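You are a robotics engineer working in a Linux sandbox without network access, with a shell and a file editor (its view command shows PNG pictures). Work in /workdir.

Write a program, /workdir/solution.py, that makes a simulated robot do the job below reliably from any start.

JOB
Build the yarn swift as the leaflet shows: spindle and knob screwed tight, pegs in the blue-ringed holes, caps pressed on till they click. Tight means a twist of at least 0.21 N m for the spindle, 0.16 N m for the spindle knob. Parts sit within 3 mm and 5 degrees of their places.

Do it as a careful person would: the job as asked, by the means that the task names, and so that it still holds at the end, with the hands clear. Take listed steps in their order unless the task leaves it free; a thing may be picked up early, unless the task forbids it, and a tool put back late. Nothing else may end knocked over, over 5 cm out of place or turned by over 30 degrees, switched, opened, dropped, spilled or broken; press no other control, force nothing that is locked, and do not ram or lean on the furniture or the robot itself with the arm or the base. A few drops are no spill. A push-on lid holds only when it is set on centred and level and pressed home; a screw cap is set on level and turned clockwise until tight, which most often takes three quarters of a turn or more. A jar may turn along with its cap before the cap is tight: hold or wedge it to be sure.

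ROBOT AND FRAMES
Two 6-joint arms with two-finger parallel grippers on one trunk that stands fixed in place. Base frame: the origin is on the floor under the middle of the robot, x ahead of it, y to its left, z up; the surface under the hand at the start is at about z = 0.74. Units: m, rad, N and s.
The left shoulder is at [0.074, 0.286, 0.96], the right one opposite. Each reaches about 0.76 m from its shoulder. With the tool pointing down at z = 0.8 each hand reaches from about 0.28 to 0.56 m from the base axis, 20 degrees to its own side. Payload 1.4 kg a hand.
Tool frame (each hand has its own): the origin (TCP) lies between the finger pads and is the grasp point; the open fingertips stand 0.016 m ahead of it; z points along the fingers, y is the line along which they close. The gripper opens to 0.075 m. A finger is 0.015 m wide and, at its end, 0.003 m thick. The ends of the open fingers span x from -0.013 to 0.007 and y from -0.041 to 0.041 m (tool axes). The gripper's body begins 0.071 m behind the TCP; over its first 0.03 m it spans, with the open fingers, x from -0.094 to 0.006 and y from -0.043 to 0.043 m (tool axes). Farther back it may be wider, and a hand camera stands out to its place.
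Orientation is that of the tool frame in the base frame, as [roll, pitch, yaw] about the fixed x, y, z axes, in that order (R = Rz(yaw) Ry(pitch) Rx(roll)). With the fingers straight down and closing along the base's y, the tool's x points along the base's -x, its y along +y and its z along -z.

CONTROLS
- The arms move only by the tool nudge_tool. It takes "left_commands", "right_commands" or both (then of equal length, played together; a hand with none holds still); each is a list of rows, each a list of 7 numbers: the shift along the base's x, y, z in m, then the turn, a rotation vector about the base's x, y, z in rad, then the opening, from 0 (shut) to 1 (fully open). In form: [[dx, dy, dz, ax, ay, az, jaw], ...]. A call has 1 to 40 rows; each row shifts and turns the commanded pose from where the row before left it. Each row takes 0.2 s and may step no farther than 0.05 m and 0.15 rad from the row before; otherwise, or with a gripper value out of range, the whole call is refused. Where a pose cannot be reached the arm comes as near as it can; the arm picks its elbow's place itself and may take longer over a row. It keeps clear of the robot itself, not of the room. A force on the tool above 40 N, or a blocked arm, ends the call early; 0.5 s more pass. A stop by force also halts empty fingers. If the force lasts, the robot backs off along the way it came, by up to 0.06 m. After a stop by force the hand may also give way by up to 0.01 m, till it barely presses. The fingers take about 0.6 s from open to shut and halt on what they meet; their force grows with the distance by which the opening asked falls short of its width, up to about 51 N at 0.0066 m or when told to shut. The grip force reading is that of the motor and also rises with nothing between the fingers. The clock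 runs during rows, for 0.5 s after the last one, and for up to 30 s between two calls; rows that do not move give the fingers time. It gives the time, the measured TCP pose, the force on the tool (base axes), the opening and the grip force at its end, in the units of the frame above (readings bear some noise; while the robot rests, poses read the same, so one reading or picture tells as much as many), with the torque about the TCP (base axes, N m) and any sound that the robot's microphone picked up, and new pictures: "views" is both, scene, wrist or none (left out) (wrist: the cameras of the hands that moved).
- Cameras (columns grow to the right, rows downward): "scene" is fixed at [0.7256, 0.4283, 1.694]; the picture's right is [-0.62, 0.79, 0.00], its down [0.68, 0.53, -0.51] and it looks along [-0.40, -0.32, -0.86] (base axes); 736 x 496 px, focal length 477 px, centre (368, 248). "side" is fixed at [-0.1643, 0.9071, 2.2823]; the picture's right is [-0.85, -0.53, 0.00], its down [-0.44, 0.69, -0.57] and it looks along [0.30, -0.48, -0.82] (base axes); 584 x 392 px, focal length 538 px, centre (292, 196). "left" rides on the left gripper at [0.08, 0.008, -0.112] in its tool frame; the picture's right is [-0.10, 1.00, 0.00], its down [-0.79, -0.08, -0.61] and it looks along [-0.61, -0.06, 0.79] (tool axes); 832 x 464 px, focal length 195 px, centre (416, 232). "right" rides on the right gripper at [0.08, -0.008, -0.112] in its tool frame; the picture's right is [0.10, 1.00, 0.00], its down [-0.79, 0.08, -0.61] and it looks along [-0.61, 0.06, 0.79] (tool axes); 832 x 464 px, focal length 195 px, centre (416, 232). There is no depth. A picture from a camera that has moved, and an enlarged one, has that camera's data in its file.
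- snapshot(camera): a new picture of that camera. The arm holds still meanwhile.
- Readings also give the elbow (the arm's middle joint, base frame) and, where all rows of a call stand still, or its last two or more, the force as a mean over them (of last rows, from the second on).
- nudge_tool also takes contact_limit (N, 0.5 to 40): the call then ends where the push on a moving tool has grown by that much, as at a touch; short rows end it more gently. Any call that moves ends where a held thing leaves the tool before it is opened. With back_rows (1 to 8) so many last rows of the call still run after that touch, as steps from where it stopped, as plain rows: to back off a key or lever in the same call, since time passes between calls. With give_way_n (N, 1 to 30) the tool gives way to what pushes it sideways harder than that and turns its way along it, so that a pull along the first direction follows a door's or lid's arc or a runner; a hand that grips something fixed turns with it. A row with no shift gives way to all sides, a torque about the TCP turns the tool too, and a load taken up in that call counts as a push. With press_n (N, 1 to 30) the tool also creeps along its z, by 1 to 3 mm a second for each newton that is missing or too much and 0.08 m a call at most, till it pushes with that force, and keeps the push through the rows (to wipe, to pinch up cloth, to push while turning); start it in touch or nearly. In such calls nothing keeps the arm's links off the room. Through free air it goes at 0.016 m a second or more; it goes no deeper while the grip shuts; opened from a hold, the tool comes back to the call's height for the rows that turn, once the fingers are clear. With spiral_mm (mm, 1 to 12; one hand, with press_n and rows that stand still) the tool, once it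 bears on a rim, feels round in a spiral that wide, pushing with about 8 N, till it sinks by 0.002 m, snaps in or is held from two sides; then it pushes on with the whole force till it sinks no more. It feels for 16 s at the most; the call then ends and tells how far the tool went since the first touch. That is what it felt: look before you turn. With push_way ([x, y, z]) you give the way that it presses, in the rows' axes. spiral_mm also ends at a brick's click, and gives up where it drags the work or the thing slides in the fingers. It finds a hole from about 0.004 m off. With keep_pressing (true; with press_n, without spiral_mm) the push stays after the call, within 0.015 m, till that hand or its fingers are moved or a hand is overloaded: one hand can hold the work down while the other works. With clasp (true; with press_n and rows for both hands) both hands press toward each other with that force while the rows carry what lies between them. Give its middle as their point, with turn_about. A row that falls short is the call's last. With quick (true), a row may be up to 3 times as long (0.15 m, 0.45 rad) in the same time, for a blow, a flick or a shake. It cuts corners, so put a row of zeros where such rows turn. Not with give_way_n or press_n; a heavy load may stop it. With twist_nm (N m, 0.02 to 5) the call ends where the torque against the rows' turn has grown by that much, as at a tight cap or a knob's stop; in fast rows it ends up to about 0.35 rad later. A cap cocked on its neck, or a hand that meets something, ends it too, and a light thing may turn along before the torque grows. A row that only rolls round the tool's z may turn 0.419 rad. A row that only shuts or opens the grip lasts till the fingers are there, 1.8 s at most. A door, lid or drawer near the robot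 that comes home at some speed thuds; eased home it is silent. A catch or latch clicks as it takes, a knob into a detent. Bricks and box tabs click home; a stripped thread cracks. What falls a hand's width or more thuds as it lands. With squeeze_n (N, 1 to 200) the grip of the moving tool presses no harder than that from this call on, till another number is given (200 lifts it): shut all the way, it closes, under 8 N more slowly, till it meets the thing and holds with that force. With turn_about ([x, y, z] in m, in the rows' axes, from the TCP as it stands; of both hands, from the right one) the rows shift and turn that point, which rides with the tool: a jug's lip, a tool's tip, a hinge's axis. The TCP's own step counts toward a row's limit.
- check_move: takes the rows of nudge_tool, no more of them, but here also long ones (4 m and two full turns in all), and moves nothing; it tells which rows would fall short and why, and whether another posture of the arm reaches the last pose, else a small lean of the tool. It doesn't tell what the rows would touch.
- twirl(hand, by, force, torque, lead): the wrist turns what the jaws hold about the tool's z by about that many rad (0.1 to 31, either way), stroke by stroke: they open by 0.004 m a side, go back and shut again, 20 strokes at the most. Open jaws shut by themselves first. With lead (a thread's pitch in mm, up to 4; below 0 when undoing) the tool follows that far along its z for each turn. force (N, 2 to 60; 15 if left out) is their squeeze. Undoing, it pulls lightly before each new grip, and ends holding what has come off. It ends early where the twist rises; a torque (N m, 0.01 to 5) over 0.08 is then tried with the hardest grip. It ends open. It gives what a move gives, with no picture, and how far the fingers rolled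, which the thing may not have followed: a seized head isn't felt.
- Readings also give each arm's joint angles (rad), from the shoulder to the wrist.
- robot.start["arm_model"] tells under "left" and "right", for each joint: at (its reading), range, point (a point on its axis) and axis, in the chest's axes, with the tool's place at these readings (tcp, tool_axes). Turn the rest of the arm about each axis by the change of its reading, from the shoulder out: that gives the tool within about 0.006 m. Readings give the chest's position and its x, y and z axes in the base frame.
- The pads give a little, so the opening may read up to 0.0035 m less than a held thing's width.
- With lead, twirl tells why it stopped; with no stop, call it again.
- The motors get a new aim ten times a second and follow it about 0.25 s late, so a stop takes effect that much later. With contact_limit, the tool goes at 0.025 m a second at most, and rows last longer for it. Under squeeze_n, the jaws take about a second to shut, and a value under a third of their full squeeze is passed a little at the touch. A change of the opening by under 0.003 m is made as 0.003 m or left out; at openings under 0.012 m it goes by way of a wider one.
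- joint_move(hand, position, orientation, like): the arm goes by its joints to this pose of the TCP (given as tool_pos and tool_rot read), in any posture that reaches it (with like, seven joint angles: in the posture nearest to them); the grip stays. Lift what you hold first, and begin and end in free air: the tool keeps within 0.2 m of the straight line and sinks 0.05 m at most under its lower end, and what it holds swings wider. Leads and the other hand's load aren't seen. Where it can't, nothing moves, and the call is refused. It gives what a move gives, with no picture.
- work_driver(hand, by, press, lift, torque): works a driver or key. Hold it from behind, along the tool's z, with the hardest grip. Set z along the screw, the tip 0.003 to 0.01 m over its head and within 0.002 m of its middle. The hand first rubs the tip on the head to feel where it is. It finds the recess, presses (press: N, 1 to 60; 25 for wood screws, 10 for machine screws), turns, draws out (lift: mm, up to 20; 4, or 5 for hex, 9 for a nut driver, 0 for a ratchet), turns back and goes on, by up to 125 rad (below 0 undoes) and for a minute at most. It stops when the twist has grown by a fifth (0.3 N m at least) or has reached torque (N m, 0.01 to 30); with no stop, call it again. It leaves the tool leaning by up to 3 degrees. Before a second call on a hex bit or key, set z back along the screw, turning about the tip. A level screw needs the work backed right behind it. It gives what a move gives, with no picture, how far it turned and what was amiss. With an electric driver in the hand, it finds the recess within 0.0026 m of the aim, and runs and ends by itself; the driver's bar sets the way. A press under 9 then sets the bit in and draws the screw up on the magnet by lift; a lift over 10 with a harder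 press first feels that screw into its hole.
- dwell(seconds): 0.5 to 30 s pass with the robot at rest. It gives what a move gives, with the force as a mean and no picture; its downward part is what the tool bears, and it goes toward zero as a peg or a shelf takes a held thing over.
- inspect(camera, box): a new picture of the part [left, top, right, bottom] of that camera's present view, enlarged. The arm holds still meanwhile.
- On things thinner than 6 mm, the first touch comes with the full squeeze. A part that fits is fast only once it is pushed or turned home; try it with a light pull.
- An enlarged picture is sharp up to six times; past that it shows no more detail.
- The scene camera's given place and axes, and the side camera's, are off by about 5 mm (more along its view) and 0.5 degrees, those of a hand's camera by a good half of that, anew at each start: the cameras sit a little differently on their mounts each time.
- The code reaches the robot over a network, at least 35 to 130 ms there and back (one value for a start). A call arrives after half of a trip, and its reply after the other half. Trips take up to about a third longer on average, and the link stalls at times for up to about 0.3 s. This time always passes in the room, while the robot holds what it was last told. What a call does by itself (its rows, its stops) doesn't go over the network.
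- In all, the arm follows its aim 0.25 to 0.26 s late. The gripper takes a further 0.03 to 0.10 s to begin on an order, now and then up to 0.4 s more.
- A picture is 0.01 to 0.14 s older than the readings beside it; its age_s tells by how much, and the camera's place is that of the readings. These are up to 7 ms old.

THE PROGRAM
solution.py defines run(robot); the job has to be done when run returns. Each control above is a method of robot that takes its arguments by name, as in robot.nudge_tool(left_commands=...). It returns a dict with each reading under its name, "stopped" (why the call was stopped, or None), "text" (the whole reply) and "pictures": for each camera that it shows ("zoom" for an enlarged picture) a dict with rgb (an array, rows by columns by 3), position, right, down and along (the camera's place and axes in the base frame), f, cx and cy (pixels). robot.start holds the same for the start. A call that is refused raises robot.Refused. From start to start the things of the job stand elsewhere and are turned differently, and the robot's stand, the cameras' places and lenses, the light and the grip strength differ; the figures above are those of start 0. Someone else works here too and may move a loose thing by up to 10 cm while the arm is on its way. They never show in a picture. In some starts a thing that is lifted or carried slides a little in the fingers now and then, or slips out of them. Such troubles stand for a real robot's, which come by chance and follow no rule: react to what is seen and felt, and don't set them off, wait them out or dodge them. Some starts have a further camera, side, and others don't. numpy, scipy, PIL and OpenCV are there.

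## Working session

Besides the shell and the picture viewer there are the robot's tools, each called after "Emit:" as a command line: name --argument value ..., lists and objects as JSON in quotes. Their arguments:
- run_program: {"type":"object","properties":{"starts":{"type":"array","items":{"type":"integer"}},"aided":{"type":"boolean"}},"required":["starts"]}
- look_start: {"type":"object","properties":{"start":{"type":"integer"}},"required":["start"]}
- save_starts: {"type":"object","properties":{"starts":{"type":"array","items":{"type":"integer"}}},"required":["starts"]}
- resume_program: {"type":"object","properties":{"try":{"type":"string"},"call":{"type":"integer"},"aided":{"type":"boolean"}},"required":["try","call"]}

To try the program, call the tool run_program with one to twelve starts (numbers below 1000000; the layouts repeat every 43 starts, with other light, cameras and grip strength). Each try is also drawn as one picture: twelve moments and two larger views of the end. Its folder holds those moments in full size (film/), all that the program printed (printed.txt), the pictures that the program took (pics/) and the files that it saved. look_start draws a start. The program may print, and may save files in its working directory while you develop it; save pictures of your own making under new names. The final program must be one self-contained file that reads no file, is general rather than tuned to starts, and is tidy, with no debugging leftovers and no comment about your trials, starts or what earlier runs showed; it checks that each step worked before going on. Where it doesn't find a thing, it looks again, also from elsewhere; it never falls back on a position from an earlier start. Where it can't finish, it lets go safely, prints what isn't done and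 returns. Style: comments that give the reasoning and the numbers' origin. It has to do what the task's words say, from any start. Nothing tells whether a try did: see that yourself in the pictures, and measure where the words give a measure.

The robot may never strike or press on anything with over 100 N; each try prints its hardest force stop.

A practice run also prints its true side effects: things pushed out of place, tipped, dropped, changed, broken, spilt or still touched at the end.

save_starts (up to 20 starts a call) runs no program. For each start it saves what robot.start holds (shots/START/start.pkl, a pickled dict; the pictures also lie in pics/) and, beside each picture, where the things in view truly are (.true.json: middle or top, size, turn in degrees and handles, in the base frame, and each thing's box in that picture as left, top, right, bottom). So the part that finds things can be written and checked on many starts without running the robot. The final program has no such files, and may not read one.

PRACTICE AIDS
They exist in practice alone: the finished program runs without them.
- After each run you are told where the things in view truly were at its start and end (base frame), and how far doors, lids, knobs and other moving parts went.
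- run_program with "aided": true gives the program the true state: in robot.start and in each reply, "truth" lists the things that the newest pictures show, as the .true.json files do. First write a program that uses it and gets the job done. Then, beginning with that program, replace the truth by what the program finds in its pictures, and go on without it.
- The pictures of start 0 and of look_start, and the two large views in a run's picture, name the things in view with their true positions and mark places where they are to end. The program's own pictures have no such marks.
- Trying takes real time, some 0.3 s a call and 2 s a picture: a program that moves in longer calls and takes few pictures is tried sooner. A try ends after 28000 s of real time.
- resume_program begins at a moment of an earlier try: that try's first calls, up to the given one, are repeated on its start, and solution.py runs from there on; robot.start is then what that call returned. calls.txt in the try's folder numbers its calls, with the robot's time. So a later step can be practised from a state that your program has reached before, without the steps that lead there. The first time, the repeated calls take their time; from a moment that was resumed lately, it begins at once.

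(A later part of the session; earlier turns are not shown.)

View /tmp/m.png

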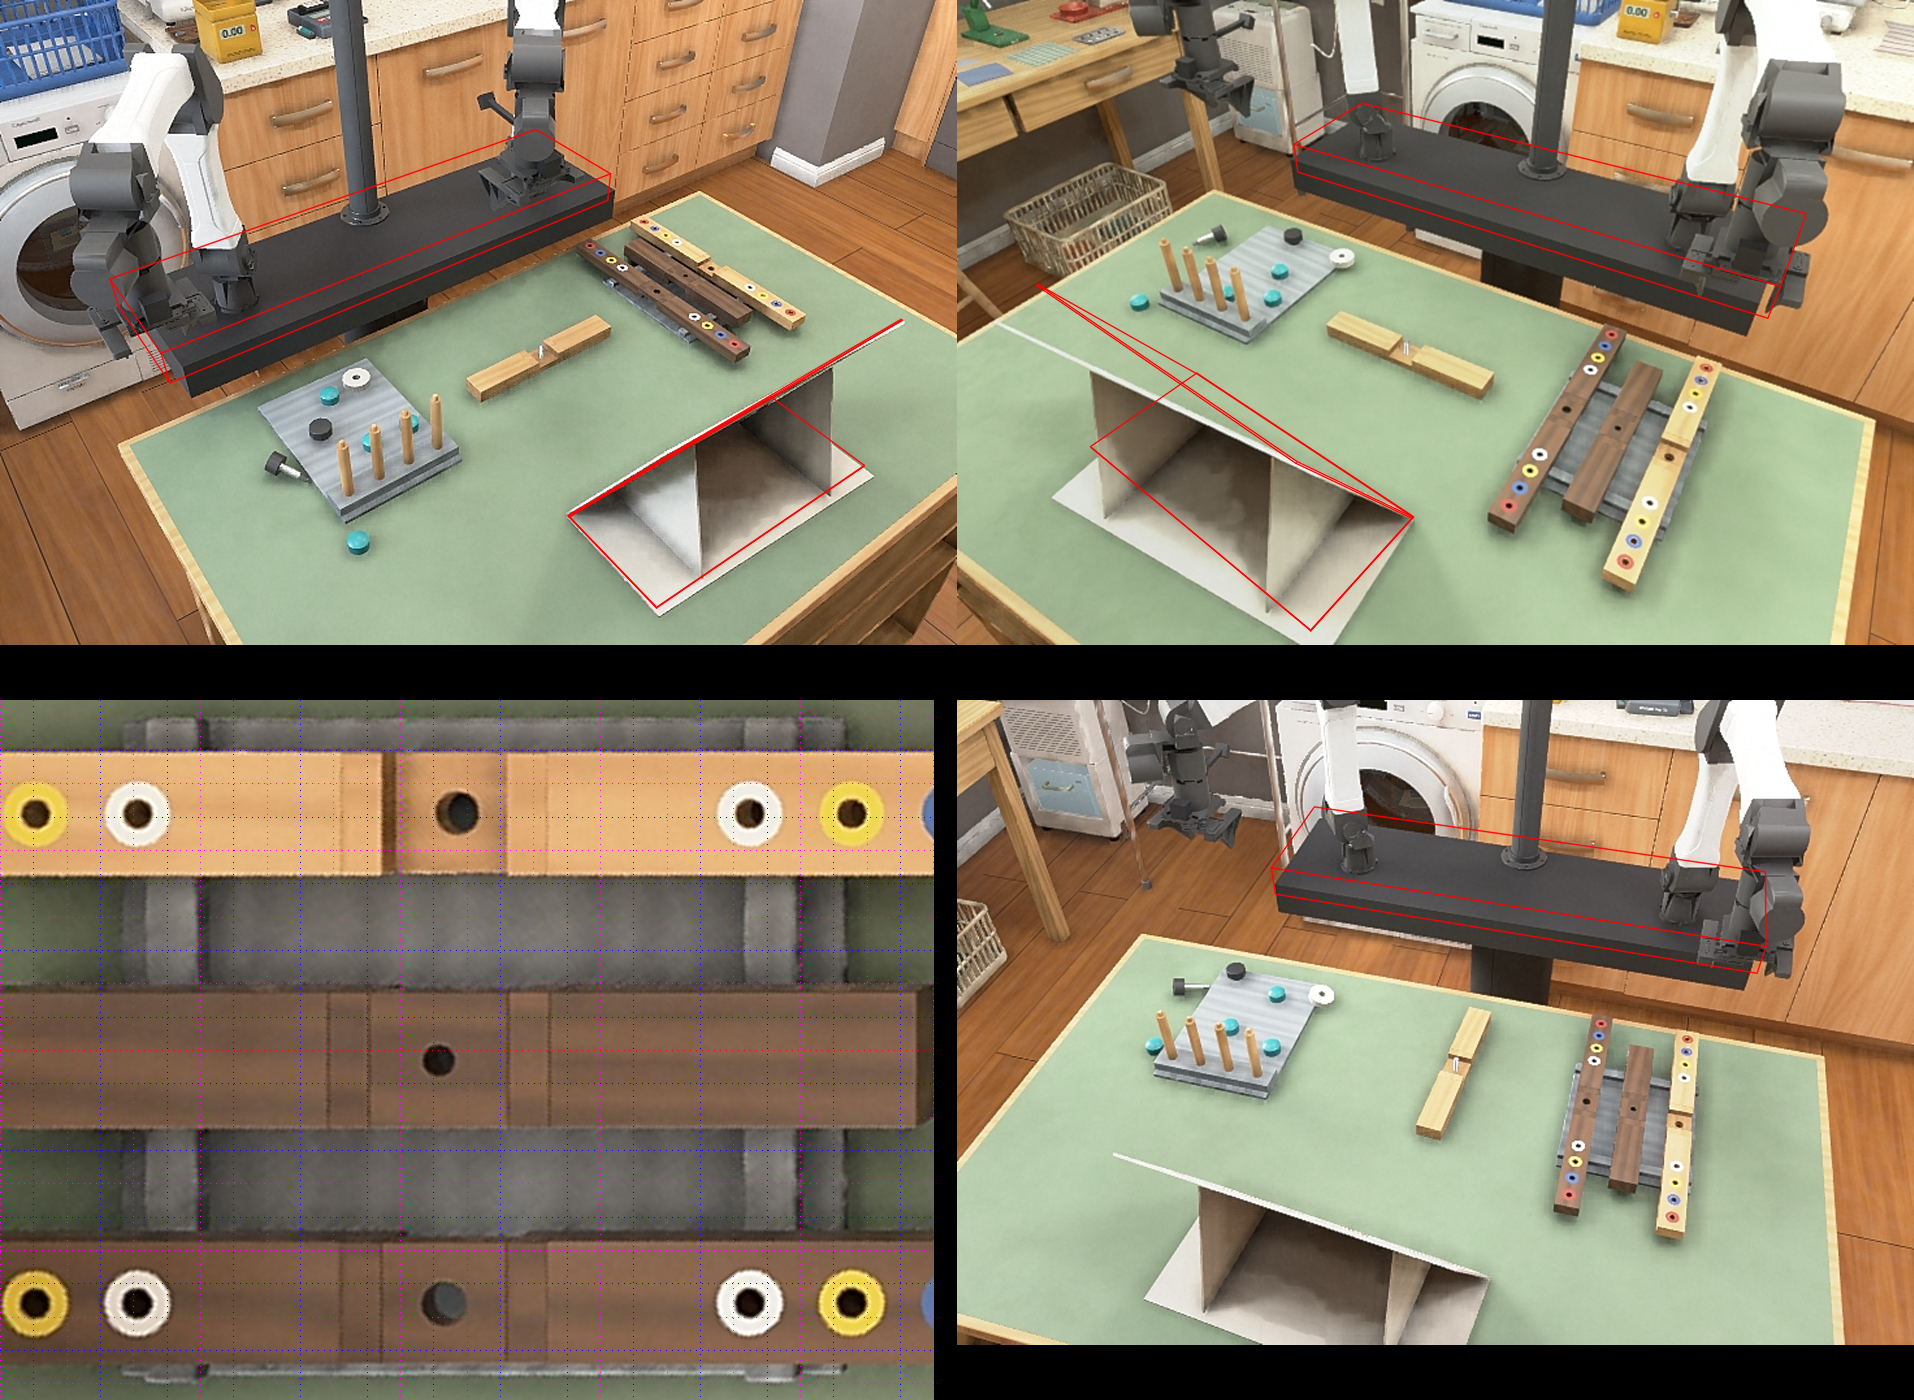

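```bash
cd /workdir; ls; wc -l src/* dev/*; ls runs
```

```text
dev
pics
runs
shots
solution.py
src
start0
     89 src/a_geometry.py
    111 src/b_shapes.py
    257 src/c_vision.py
      0 dev/__pycache__
     58 dev/k0.py
     59 dev/lib.py
     34 dev/util.py
    608 total
002_start0
003_start6
004_start0
004_start16
004_start2
005_start7wc: dev/__pycache__: Is a directory
```

```bash
cd /workdir; cat src/a_geometry.py src/b_shapes.py
```

```text
import itertools

import cv2
import numpy as np
from scipy.spatial import ConvexHull
from scipy.spatial.transform import Rotation

MM = 0.001
DEG = np.pi / 180
X, Y, Z = np.eye(3)


class Trouble(Exception):
    """A step can't be done."""


# ---------------------------------------------------------------- poses (4 x 4 matrices)

def rot(vector):
    return cv2.Rodrigues(np.asarray(vector, float))[0]


def rotvec(R):
    return Rotation.from_matrix(R).as_rotvec()


def unit(v):
    return v / (np.linalg.norm(v, axis=-1, keepdims=True) + 1e-12)


def norm(v):
    return float(np.linalg.norm(v))


def angle(a, b):
    return float(np.arccos(np.clip(unit(a) @ unit(b), -1, 1)))


def wrap(a, period=2 * np.pi):
    return (a + period / 2) % period - period / 2


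def swing(a, b):
    """The smallest turn that takes direction a to direction b."""
    return rot(unit(np.cross(a, b)) * angle(a, b))


def pose(p=(0, 0, 0), R=np.eye(3)):
    T = np.eye(4)
    T[:3, :3], T[:3, 3] = R, p
    return T


def flat(p, yaw=0.0):
    return pose(p, rot(Z * yaw))


def yaw_of(T):
    return float(np.arctan2(T[1, 0], T[0, 0]))


def inv(T):
    return pose(-T[:3, :3].T @ T[:3, 3], T[:3, :3].T)


def apply(T, points):
    return np.asarray(points) @ T[:3, :3].T + T[:3, 3]


def shifted(T, shift):
    return pose(T[:3, 3] + shift, T[:3, :3])


def turned(T, R, about):
    return pose(about + R @ (T[:3, 3] - about), R @ T[:3, :3])


def stepped(T, step):
    """T after a step: a shift, then a turn about T's origin, both in the outer frame's axes."""
    return pose(T[:3, 3] + step[:3], rot(step[3:]) @ T[:3, :3])


def step_between(A, B):
    return np.r_[B[:3, 3] - A[:3, 3], rotvec(B[:3, :3] @ A[:3, :3].T)]


def spread(xy, z, tilt, yaw):
    """A pose's covariance from its standard deviations in mm and degrees."""
    return np.diag(np.array([xy * MM, xy * MM, z * MM, tilt * DEG, tilt * DEG, yaw * DEG]) ** 2)


# ---------------------------------------------------------------- shapes
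# All sizes are in mm and were measured in enlarged pictures of the parts.

# Each colour as log brightness against the table's mat, log(red / green) and log(green / blue).
COLOURS = {
    "mat": (0.0, -0.09, 0.2), "pale": (0.05, 0.16, 0.34), "dark": (-0.45, 0.22, 0.21),
    "grey": (0.05, -0.02, 0.02), "black": (-0.8, 0.01, 0.03), "steel": (0.1, 0.01, 0.03),
    "white": (0.33, 0.01, 0.03), "teal": (-0.1, -0.62, 0.01), "hole": (-1.3, 0.2, 0.2),
    "red": (-0.2, 0.53, 0.12), "blue": (-0.04, -0.15, -0.23), "yellow": (0.13, 0.03, 0.44),
}
COLOUR = {name: i for i, name in enumerate(COLOURS)}
PALETTE = np.array(list(COLOURS.values()))


class Solid:
    """A convex piece of one colour: its faces as planes, its edges with the faces that meet there."""

    def __init__(self, corners, colour):
        self.corners = np.asarray(corners, float) * MM
        self.colour = COLOUR[colour]
        hull = ConvexHull(self.corners)
        _, first, face = np.unique(hull.equations.round(6) + 0.0, axis=0, return_index=True, return_inverse=True)
        self.planes = hull.equations[first]
        edges = [(*np.delete(triangle, k), face[i], face[j])
                 for i, triangle in enumerate(hull.simplices)
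                 for k, j in enumerate(hull.neighbors[i]) if i < j and face[i] != face[j]]
        a, b, self.face_a, self.face_b = np.array(edges).T
        self.starts, self.ends = self.corners[a], self.corners[b]
        self.sharp = np.sum(self.planes[self.face_a, :3] * self.planes[self.face_b, :3], 1) < np.cos(50 * DEG)
        self.middle = (self.corners.min(0) + self.corners.max(0)) / 2
        self.radius = np.linalg.norm(self.corners - self.middle, axis=1).max()

    def height(self, points):
        """How far the points lie outside each face's plane."""
        return points @ self.planes[:, :3].T + self.planes[:, 3]

    def hit(self, eye, rays):
        """How far along each unit ray the solid begins (inf for a miss), and on which face."""
        rate = rays @ self.planes[:, :3].T
        t = -self.height(eye) / np.where(np.abs(rate) < 1e-9, 1e-9, rate)
        entry = np.where(rate < 0, t, -np.inf)
        near = entry.max(1)
        met = (near > 0) & (near < np.where(rate >= 0, t, np.inf).min(1))
        return np.where(met, near, np.inf), entry.argmax(1)


def box(xs, ys, zs, colour):
    return Solid(list(itertools.product(xs, ys, zs)), colour)


def lathe(profile, colour, sides=32):
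    """A turned piece about z from its (radius, height) profile."""
    turn = np.arange(sides) * 2 * np.pi / sides
    return Solid([(r * np.cos(a), r * np.sin(a), z) for r, z in profile for a in turn], colour)


def rod(radius, z0, z1, colour, sides=32):
    return lathe([(radius, z0), (radius, z1)], colour, sides)


class Shape:
    """Solids, and circles on them: (x, z, radius, +1 if seen from above else -1, inner, outer colour)."""

    def __init__(self, solids, circles=(), is_round=False):
        self.solids, self.circles, self.is_round = solids, circles, is_round
        self.corners = np.vstack([solid.corners for solid in solids])
        self.middle = (self.corners.min(0) + self.corners.max(0)) / 2
        self.radius = np.linalg.norm(self.corners - self.middle, axis=1).max()

    def gap(self, points):
        """Each point's distance from the shape; a little short beside its edges."""
        return np.min([solid.height(points).max(1) for solid in self.solids], 0)


def lapped_bar(length, width, height, colour, notch_up, hole=0.0, rings=False, extra=()):
    """A bar along x, its origin under its middle. The half-lap notch has 0.4 mm of play a side."""
    ys, notch = (-width / 2, width / 2), width / 2 + 0.4
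    web = (0, height / 2) if notch_up else (height / 2, height)
    solids = [box((-length / 2, -notch), ys, (0, height), colour), box((notch, length / 2), ys, (0, height), colour),
              box((-notch, notch), ys, web, colour), *extra]
    circles = [(0, web[1], hole, 1, "hole", colour)] if hole else []
    if rings:
        for side, (x, ring) in itertools.product((-1, 1), ((90, "white"), (120, "yellow"), (150, "blue"), (180, "red"))):
            circles += [(side * x, height, 9.6, 1, ring, colour), (side * x, height, 4.4, 1, "hole", ring)]
    return Shape(solids, circles)


PALE_FOOT = lapped_bar(280, 40, 24, "pale", True, extra=[rod(3.8, 12, 38, "steel", 16)])
DARK_FOOT = lapped_bar(280, 40, 24, "dark", False, hole=4.6)
PALE_ARM = lapped_bar(400, 36, 20, "pale", True, hole=6.6, rings=True)
DARK_ARM = lapped_bar(400, 36, 20, "dark", False, hole=6.6, rings=True)
SPINDLE = Shape([rod(15.7, 0, 18, "black"), rod(6, 18, 51, "steel", 24), rod(3.8, 51, 63, "steel", 16)], is_round=True)
BUSH = Shape([rod(22, 0, 12, "white", 48)], [(0, 12, 6.4, 1, "grey", "white")], is_round=True)
KNOB = Shape([rod(10, 0, 10, "black"), rod(17.6, 10, 22, "black")], is_round=True)
PEG = Shape([rod(4, 0, 14, "pale", 16), rod(8, 14, 109, "pale", 24), rod(4, 109, 117, "pale", 16)], is_round=True)
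CAP = Shape([lathe([(15, 0), (15, 14), (11, 17.5), (5, 19.6)], "teal")], is_round=True)
RACK = Shape([box((-140, 140), (-100, 100), (0, 8), "grey"), box((90, 130), (-100, 100), (8, 24), "grey")])
REST = Shape([box((-110, 110), (-100, 100), (0, 6), "grey"), box((-90, -70), (-100, 100), (6, 16), "grey"),
              box((70, 90), (-100, 100), (6, 16), "grey")])


def hand_shape(opening):
    """Fingers and body in the tool frame. A finger is a wedge: (z, back x, front x, thickness)."""
    cuts = ((14, -6, 5, 3), (-13, -26, 6, 7.5), (-45, -46, 7, 23), (-72, -90, 8, 24))
    solids = [Solid([(x, side * (opening / MM / 2 + y), z) for z, back, front, thick in pair
                     for x in (back, front) for y in (0, thick)], "black")
              for side in (-1, 1) for pair in zip(cuts, cuts[1:])]
    return Shape(solids + [box((-94, 10), (-46, 46), (-90, -64), "black"),
                           box((-75, -13), (-31, 31), (-200, -90), "black")])
```

```bash
cd /workdir; cat src/c_vision.py; cat dev/lib.py
```

```text
# ---------------------------------------------------------------- pictures and model fitting

class Body:
    """A rigid thing: its pose in its parent's frame (the base frame if there is none), and how sure that is."""

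    def __init__(self, name, shape=None, T=None, parent=None, cov=None):
        self.name, self.shape, self.parent = name, shape, parent
        self.local = np.eye(4) if T is None else T
        self.cov = cov

    @property
    def T(self):
        return self.local if self.parent is None else self.parent.T @ self.local

    @property
    def p(self):
        return self.T[:3, 3]

    @property
    def axis(self):
        return self.T[:3, 2]

    @property
    def middle(self):
        return apply(self.T, self.shape.middle)

    def put(self, T, cov=None):
        self.local = T if self.parent is None else inv(self.parent.T) @ T
        self.cov = self.cov if cov is None else cov

    def attach(self, parent, cov=None):
        T, self.parent = self.T, parent
        self.put(T, cov)

    def rides_on(self, other):
        return self is other or (self.parent is not None and self.parent.rides_on(other))


class Picture:
    """A picture and the body of its camera (x right, y down, z along the view)."""

    def __init__(self, data, camera, cast=(0, 0)):
        self.rgb = np.asarray(data["rgb"], np.float32)
        self.camera, self.cast = camera, np.r_[0, cast]
        self.f, self.centre = data["f"], np.array([data["cx"], data["cy"]])
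        self.size = np.array(self.rgb.shape[1::-1])

    def project(self, points):
        seen = apply(inv(self.camera.T), points)
        return self.centre + self.f * seen[..., :2] / np.maximum(seen[..., 2:], 1e-4)

    def rays(self, pixels):
        ahead = (np.asarray(pixels, float) - self.centre) / self.f
        return unit(np.concatenate([ahead, np.ones_like(ahead[..., :1])], -1)) @ self.camera.T[:3, :3].T

    def on_plane(self, pixels, z):
        rays, eye = self.rays(pixels), self.camera.p
        return eye + rays * (z - eye[2]) / np.minimum(rays[..., 2:], -1e-3)

    def holds(self, pixels, margin=2):
        return np.all((pixels > margin) & (pixels < self.size - margin), -1)

    def sample(self, pixels):
        grid = (pixels - 0.5).astype(np.float32)
        return cv2.remap(self.rgb, grid[..., 0], grid[..., 1], cv2.INTER_LINEAR, borderMode=cv2.BORDER_REPLICATE)

    def tones(self, rgb):
        """Colours as in COLOURS, less the camera's cast. The 10 added levels keep dark grain from counting."""
        r, g, b = np.moveaxis(np.log(rgb + 10), -1, 0)
        return np.stack([(r + g + b) / 3, r - g, g - b], -1) - self.cast


def camera_pose(data):
    axes = np.array([data["right"], data["down"], data["along"]]).T
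    return pose(data["position"], Rotation.from_matrix(axes).as_matrix())


def trace(bodies, eye, rays):
    """What each ray meets first: distance, body and solid (by index), colour (each -1 for none), face normal."""
    distance, normal = np.full(len(rays), np.inf), np.zeros((len(rays), 3))
    owner, piece, colour = np.full((3, len(rays)), -1)
    for index, body in enumerate(bodies):
        T = body.T
        start, ways = apply(inv(T), eye), rays @ T[:3, :3]
        for number, solid in enumerate(body.shape.solids):
            to = solid.middle - start
            near = np.flatnonzero((to @ to - np.maximum(ways @ to, 0) ** 2 < solid.radius ** 2)
                                  | (to @ to < solid.radius ** 2))
            if len(near):
                t, face = solid.hit(start, ways[near])
                first = t < distance[near]
                near = near[first]
                distance[near], owner[near], piece[near], colour[near] = t[first], index, number, solid.colour
                normal[near] = solid.planes[face[first], :3] @ T[:3, :3].T
    return distance, owner, piece, colour, normal


def edge_points(shape, eye, spacing):
    """Points along the edges that face an eye: place, direction, and (solid, -1, -1) or a circle's (-1, colours)."""
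    points, ways, kinds = [], [], []
    for number, solid in enumerate(shape.solids):
        facing = solid.height(eye) > 0
        a, b = facing[solid.face_a], facing[solid.face_b]
        shown = np.flatnonzero((a != b) | (a & solid.sharp))
        if not len(shown):
            continue
        spans = solid.ends[shown] - solid.starts[shown]
        lengths = np.linalg.norm(spans, axis=1)
        ends = np.cumsum(lengths)
        at = np.arange(spacing / 2, ends[-1], spacing)
        edge = np.searchsorted(ends, at)
        points.append(solid.ends[shown][edge] - spans[edge] * ((ends[edge] - at) / lengths[edge])[:, None])
        ways.append(unit(spans[edge]))
        kinds.append(np.tile([number, -1, -1], (len(at), 1)))
    for x, z, radius, side, inner, outer in shape.circles:
        if (eye[2] - z * MM) * side > 0:
            turn = np.linspace(0, 2 * np.pi, max(8, int(2 * np.pi * radius * MM / spacing)), endpoint=False)
            out = np.c_[np.cos(turn), np.sin(turn), 0 * turn]
            points.append((np.array([x, 0, z]) + radius * out) * MM)
            ways.append(np.cross(Z * side, out))
            kinds.append(np.tile([-1, COLOUR[inner], COLOUR[outer]], (len(turn), 1)))
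    return np.vstack(points), np.vstack(ways), np.vstack(kinds)


class Edges:
    """The edges of one body that a picture should show, and where along their normals they are found."""

    def __init__(self, picture, body, bodies):
        self.picture, self.body = picture, body
        T, eye = body.T, picture.camera.p
        size = body.shape.radius
        spacing = max(3 * norm(body.middle - eye) / picture.f, size / 25 if size < 0.1 else size / 50)
        local, ways, kinds = edge_points(body.shape, apply(inv(T), eye), spacing)
        points = apply(T, local)
        pixels = picture.project(points)
        along = picture.project(points + 0.1 * MM * ways @ T[:3, :3].T) - pixels
        keep = picture.holds(pixels, 5) & ((points - eye) @ picture.camera.axis > 0.02)
        local, points, pixels, kinds = local[keep], points[keep], pixels[keep], kinds[keep]
        normals = unit(along[keep])[:, ::-1] * [-1, 1]
        distance = np.linalg.norm(points - eye, axis=1)
        scale = picture.f / ((points - eye) @ picture.camera.axis)

        # A ray on either side of an edge tells what lies there, and whether something hides the edge.
        aside = normals * np.maximum(1.0, 0.5 * MM * scale)[:, None]
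        both = trace(bodies, eye, picture.rays(np.vstack([pixels - aside, pixels + aside])))
        depth, owner, piece, colour, face = (np.stack(np.split(value, 2), 1) for value in both)
        own, circle = owner == bodies.index(body), kinds[:, 0] < 0
        itself = own & ((piece == kinds[:, :1]) | circle[:, None])
        beyond = depth - distance[:, None]
        hidden = (~itself & (beyond < -2 * MM)).any(1) | (circle & (beyond < -5 * MM).any(1))
        seamless = ((colour[:, 0] == colour[:, 1]) & (np.abs(beyond) < 5 * MM).all(1)
                    & (np.sum(face[:, 0] * face[:, 1], 1) > 0.8))
        keep = ~hidden & np.where(circle, own.all(1), itself.any(1) & ~seamless)
        colour = np.where(circle[:, None], kinds[:, 1:], colour)
        keep &= (colour >= 0).all(1)
        self.local, self.normals, self.colours, self.scale = local[keep], normals[keep], colour[keep], scale[keep]
        self.crease = self.colours[:, 0] == self.colours[:, 1]
        self.found, self.weight = pixels[keep], np.zeros(keep.sum())

    def search(self, reach):
        """Take the best step between the two expected colours within reach (m) of each edge point."""
        if not len(self.local):
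            return
        picture = self.picture
        pixels = picture.project(apply(self.body.T, self.local))
        limit = np.clip(reach * self.scale, 2.5, 60)
        stride = np.maximum(0.7, limit / 16)[:, None]
        offsets = np.arange(-22, 23) * stride
        line = pixels[:, None] + offsets[..., None] * self.normals[:, None]
        beside = self.normals[:, None, ::-1] * [-1, 1] * np.maximum(1.0, 0.3 * MM * self.scale)[:, None, None]
        tones = picture.tones(np.mean([picture.sample(line + k * beside) for k in (-1, 0, 1)], 0))
        before = (tones[:, 1:-7] + tones[:, 2:-6]) / 2
        after = (tones[:, 6:-2] + tones[:, 7:-1]) / 2
        offsets = offsets[:, 4:-4]

        # Shade changes brightness much and hue little, so hue counts threefold.
        weights = np.array([1, 3, 3])
        step = (after - before) * weights
        slope = np.sum((tones[:, 5:-3] - tones[:, 3:-5]) * weights * unit(step), -1)
        expected = PALETTE[self.colours][:, None]
        leeway = 0.06 + 0.3 * np.abs(expected[..., 1:])
        misfit = np.sum(((np.stack([before, after], 2)[..., 1:] - expected[..., 1:]) / leeway) ** 2, (2, 3))
        misfit += ((step[..., 0] - expected[..., 1, 0] + expected[..., 0, 0]) / 0.5) ** 2
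        strength = np.linalg.norm(step, axis=-1)
        score = strength ** 2 / (strength ** 2 + 0.15 ** 2) / (1 + misfit / 6) ** 2
        peak = (slope >= np.roll(slope, 1, 1)) & (slope >= np.roll(slope, -1, 1)) & (slope > 0.04)
        score *= peak & (np.abs(offsets) <= limit[:, None]) & picture.holds(line[:, 4:-4], 3)
        best = np.argmax(score * np.sqrt(np.minimum(slope, 0.6).clip(0)) * np.exp(-0.7 * (offsets / limit[:, None]) ** 2), 1)
        best = best.clip(1, offsets.shape[1] - 2)
        rows = np.arange(len(best))
        low, top, high = (slope[rows, best + k] for k in (-1, 0, 1))
        between = np.clip(0.5 * (low - high) / np.minimum(low - 2 * top + high, -1e-6), -0.5, 0.5)
        self.found = pixels + self.normals * (offsets[rows, best] + between * stride[:, 0])[:, None]
        self.weight = score[rows, best] * np.where(self.crease, 0.5, 1.0)

    def misses(self):
        """How far each edge lies from where it was found (m, across the view), and how that grows as it moves."""
        picture = self.picture
        points = apply(self.body.T, self.local)
        camera = picture.camera.T
        seen = apply(inv(camera), points)
        pixels = picture.centre + picture.f * seen[:, :2] / seen[:, 2:]
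        slant = -np.sum(self.normals * seen[:, :2], 1) / seen[:, 2]
        rate = np.c_[self.normals, slant] @ camera[:3, :3].T
        return points, np.sum((pixels - self.found) * self.normals, 1) / self.scale, rate

    def matched(self):
        """For each edge between two colours, whether it was found where the model has it."""
        tolerance = 0.5 * MM + 0.8 / self.scale
        return ((np.abs(self.misses()[1]) < tolerance) & (self.weight > 0.1))[~self.crease]


def fit(pictures, fitted, free, bodies, reaches):
    """Move the free bodies (parts, hands, cameras) till the fitted ones' edges lie on the pictures' edges.

    Each free body is held to its former pose by its covariance, which is then replaced by the new one.
    The search narrows through the given reaches (mm). Returns each fitted body's matched share and count.
    """
    former = [body.T if body.parent is None else body.local for body in free]
    priors = [np.linalg.inv(body.cov) for body in free]
    for reach in reaches:
        seen = [Edges(picture, body, bodies) for picture in pictures for body in fitted]
        seen = [edges for edges in seen if len(edges.local)]
        for edges in seen:
            edges.search(reach * MM)
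        for width in (0.6, 0.35, 0.25):
            H, g = np.zeros((6 * len(free),) * 2), np.zeros(6 * len(free))
            for edges in seen:
                points, miss, rate = edges.misses()
                # An edge is good to 0.3 px and 0.15 mm; beyond some 30 points of a body, errors are shared.
                noise = np.hypot(0.3 / edges.scale, 0.15 * MM)
                scatter = np.maximum(noise, 0.25 * reach * MM)
                weight = edges.weight / (1 + (miss / np.maximum(2 * noise, width * reach * MM)) ** 2) ** 2
                weight /= scatter ** 2 * max(1, len(miss) / 30)
                J = np.zeros((len(miss), 6 * len(free)))
                for i, body in enumerate(free):
                    sign = int(edges.body.rides_on(body)) - int(edges.picture.camera.rides_on(body))
                    if sign:
                        axes = np.eye(3) if body.parent is None else body.parent.T[:3, :3]
                        J[:, 6 * i:6 * i + 6] = sign * np.c_[rate @ axes, np.cross(points - body.p, rate) @ axes]
                H += J.T @ (J * weight[:, None])
                g += J.T @ (weight * miss)
            for i, body in enumerate(free):
                block = slice(6 * i, 6 * i + 6)
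                H[block, block] += priors[i]
                g[block] += priors[i] @ step_between(former[i], body.local)
                if body.shape is not None and body.shape.is_round:
                    H[6 * i + 3:6 * i + 6, 6 * i + 3:6 * i + 6] += 1e4 * np.outer(body.local[:3, 2], body.local[:3, 2])
            cov = np.linalg.inv(H)
            for body, step in zip(free, (-cov @ g).reshape(-1, 6)):
                body.local = stepped(body.local, step)
    for i, body in enumerate(free):
        body.cov = cov[6 * i:6 * i + 6, 6 * i:6 * i + 6]
    matches = {body: np.concatenate([edges.matched() for edges in seen if edges.body is body] + [[]]) for body in fitted}
    return {body: (match.mean() if len(match) else 0.0, len(match)) for body, match in matches.items()}
import glob,sys,os,json,pickle,time
sys.path.insert(0,'/workdir/dev')
from util import montage,loadpic,planeview
for _f in sorted(glob.glob('/workdir/src/[a-y]_*.py')): exec(compile(open(_f).read(),_f,'exec'))
SH={'pale swift foot':PALE_FOOT,'dark swift foot':DARK_FOOT,'pale swift arm':PALE_ARM,'dark swift arm':DARK_ARM,'spindle':SPINDLE,'nylon bush':BUSH,'spindle knob':KNOB,'skein peg':PEG,'peg cap':CAP,'peg rack':RACK,'bar rest':REST}
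def truthlist(s):
    out={}
    for f in glob.glob(f'/workdir/shots/{s}/pics/*.true.json'):
        for t in json.load(open(f))['things']: out[t['name'],tuple(t['centre'])]=t
    return list(out.values())
def truebodies(things,flatonly=True):
    B=[]
    for t in things:
        if t['name'] not in SH or (t['tilt']>1 and flatonly): continue
        yaw=(t['yaw']+(90 if t['name'] in('peg rack','bar rest') else 0))*DEG
        B.append(Body(t['name'],SH[t['name']],flat([*t['centre'][:2],t['foot_top_z'][0]],yaw)))
    have={b.name:b for b in B}
    if 'peg rack' in have and 'bar rest' not in have: B.append(Body('bar rest',REST,shifted(have['peg rack'].T,[.04,.67,0])))
    if 'bar rest' in have and 'peg rack' not in have: B.append(Body('peg rack',RACK,shifted(have['bar rest'].T,[-.04,-.67,0])))
    return B
def draw(picture,fitted,bodies,k=1,reach=1.5,found=True):
    im=cv2.resize(picture.rgb.astype(np.uint8),None,fx=k,fy=k,interpolation=cv2.INTER_CUBIC)
    for b in fitted:
        e=Edges(picture,b,bodies)
        if not len(e.local): continue
        e.search(reach*MM); _,miss,_=e.misses()
        ok=(np.abs(miss)<0.5*MM+0.8/e.scale)&(e.weight>0.1)
        for p,o,c in zip(picture.project(apply(b.T,e.local)),ok,e.crease):
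            cv2.circle(im,tuple(np.round((p*k-0.5)*16).astype(int)),18,((0,0,255) if c else (255,0,255)) if o else (255,0,0),-1,cv2.LINE_AA,4)
    return im
def table_for(B):
    r=[b for b in B if b.name=='bar rest'][0].p
    return Body('table',Shape([box((-215,530),(-950,300),(-20,0),'mat')]),pose([r[0],r[1],0.74]))
def coarse_cam(p,cam,bodies,hand,span=9,step=1.5):
    g=np.stack(np.meshgrid(np.arange(4,p.size[0],7.),np.arange(4,p.size[1],7.)),-1).reshape(-1,2)
    rays=p.rays(g);d,o,_,c,_=trace(bodies+hand,p.camera.p,rays)
    k=(o>=0)&(o<len(bodies))
    Xw=p.camera.p+rays[k]*d[k,None];c=c[k]
    t=p.tones(cv2.GaussianBlur(p.rgb,(0,0),1.5))
    L=np.exp(-0.5*np.sum(((t[:,:,None,1:]-PALETTE[:5,1:])/0.1)**2,-1)).astype(np.float32)
    L=cv2.GaussianBlur(L[...,:4].copy(),(0,0),2.5);k=c<4;Xw=Xw[k];c=c[k]
    w=1/np.sqrt(np.bincount(c)[c]);T0=cam.T;best=(-1,None);a=np.arange(-span,span+.1,step)*DEG
    for r in itertools.product(a,a,a):
        cam.put(turned(T0,rot(r),T0[:3,3]));uv=p.project(Xw).astype(int).clip(0,p.size-1)
        s=L[uv[:,1],uv[:,0],c]@w
        if s>best[0]:best=(s,cam.T)
    cam.put(best[1])
def wire(picture,bodies,k=1,col=(255,0,0),im=None):
    if im is None: im=cv2.resize(picture.rgb.astype(np.uint8),None,fx=k,fy=k,interpolation=cv2.INTER_CUBIC)
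    for b in bodies:
        eye=apply(inv(b.T),picture.camera.p)
        for so in b.shape.solids:
            f=so.height(eye)>0;a_,b_=f[so.face_a],f[so.face_b]
            for i in np.flatnonzero((a_!=b_)|(a_&so.sharp)):
                P=apply(b.T,[so.starts[i],so.ends[i]])
                if ((P-picture.camera.p)@picture.camera.axis).min()<0.01:continue
                u=np.round((picture.project(P)*k-0.5)*16).clip(-1e6,1e6).astype(int)
                cv2.line(im,tuple(u[0]),tuple(u[1]),col,1,cv2.LINE_AA,4)
    return im
```

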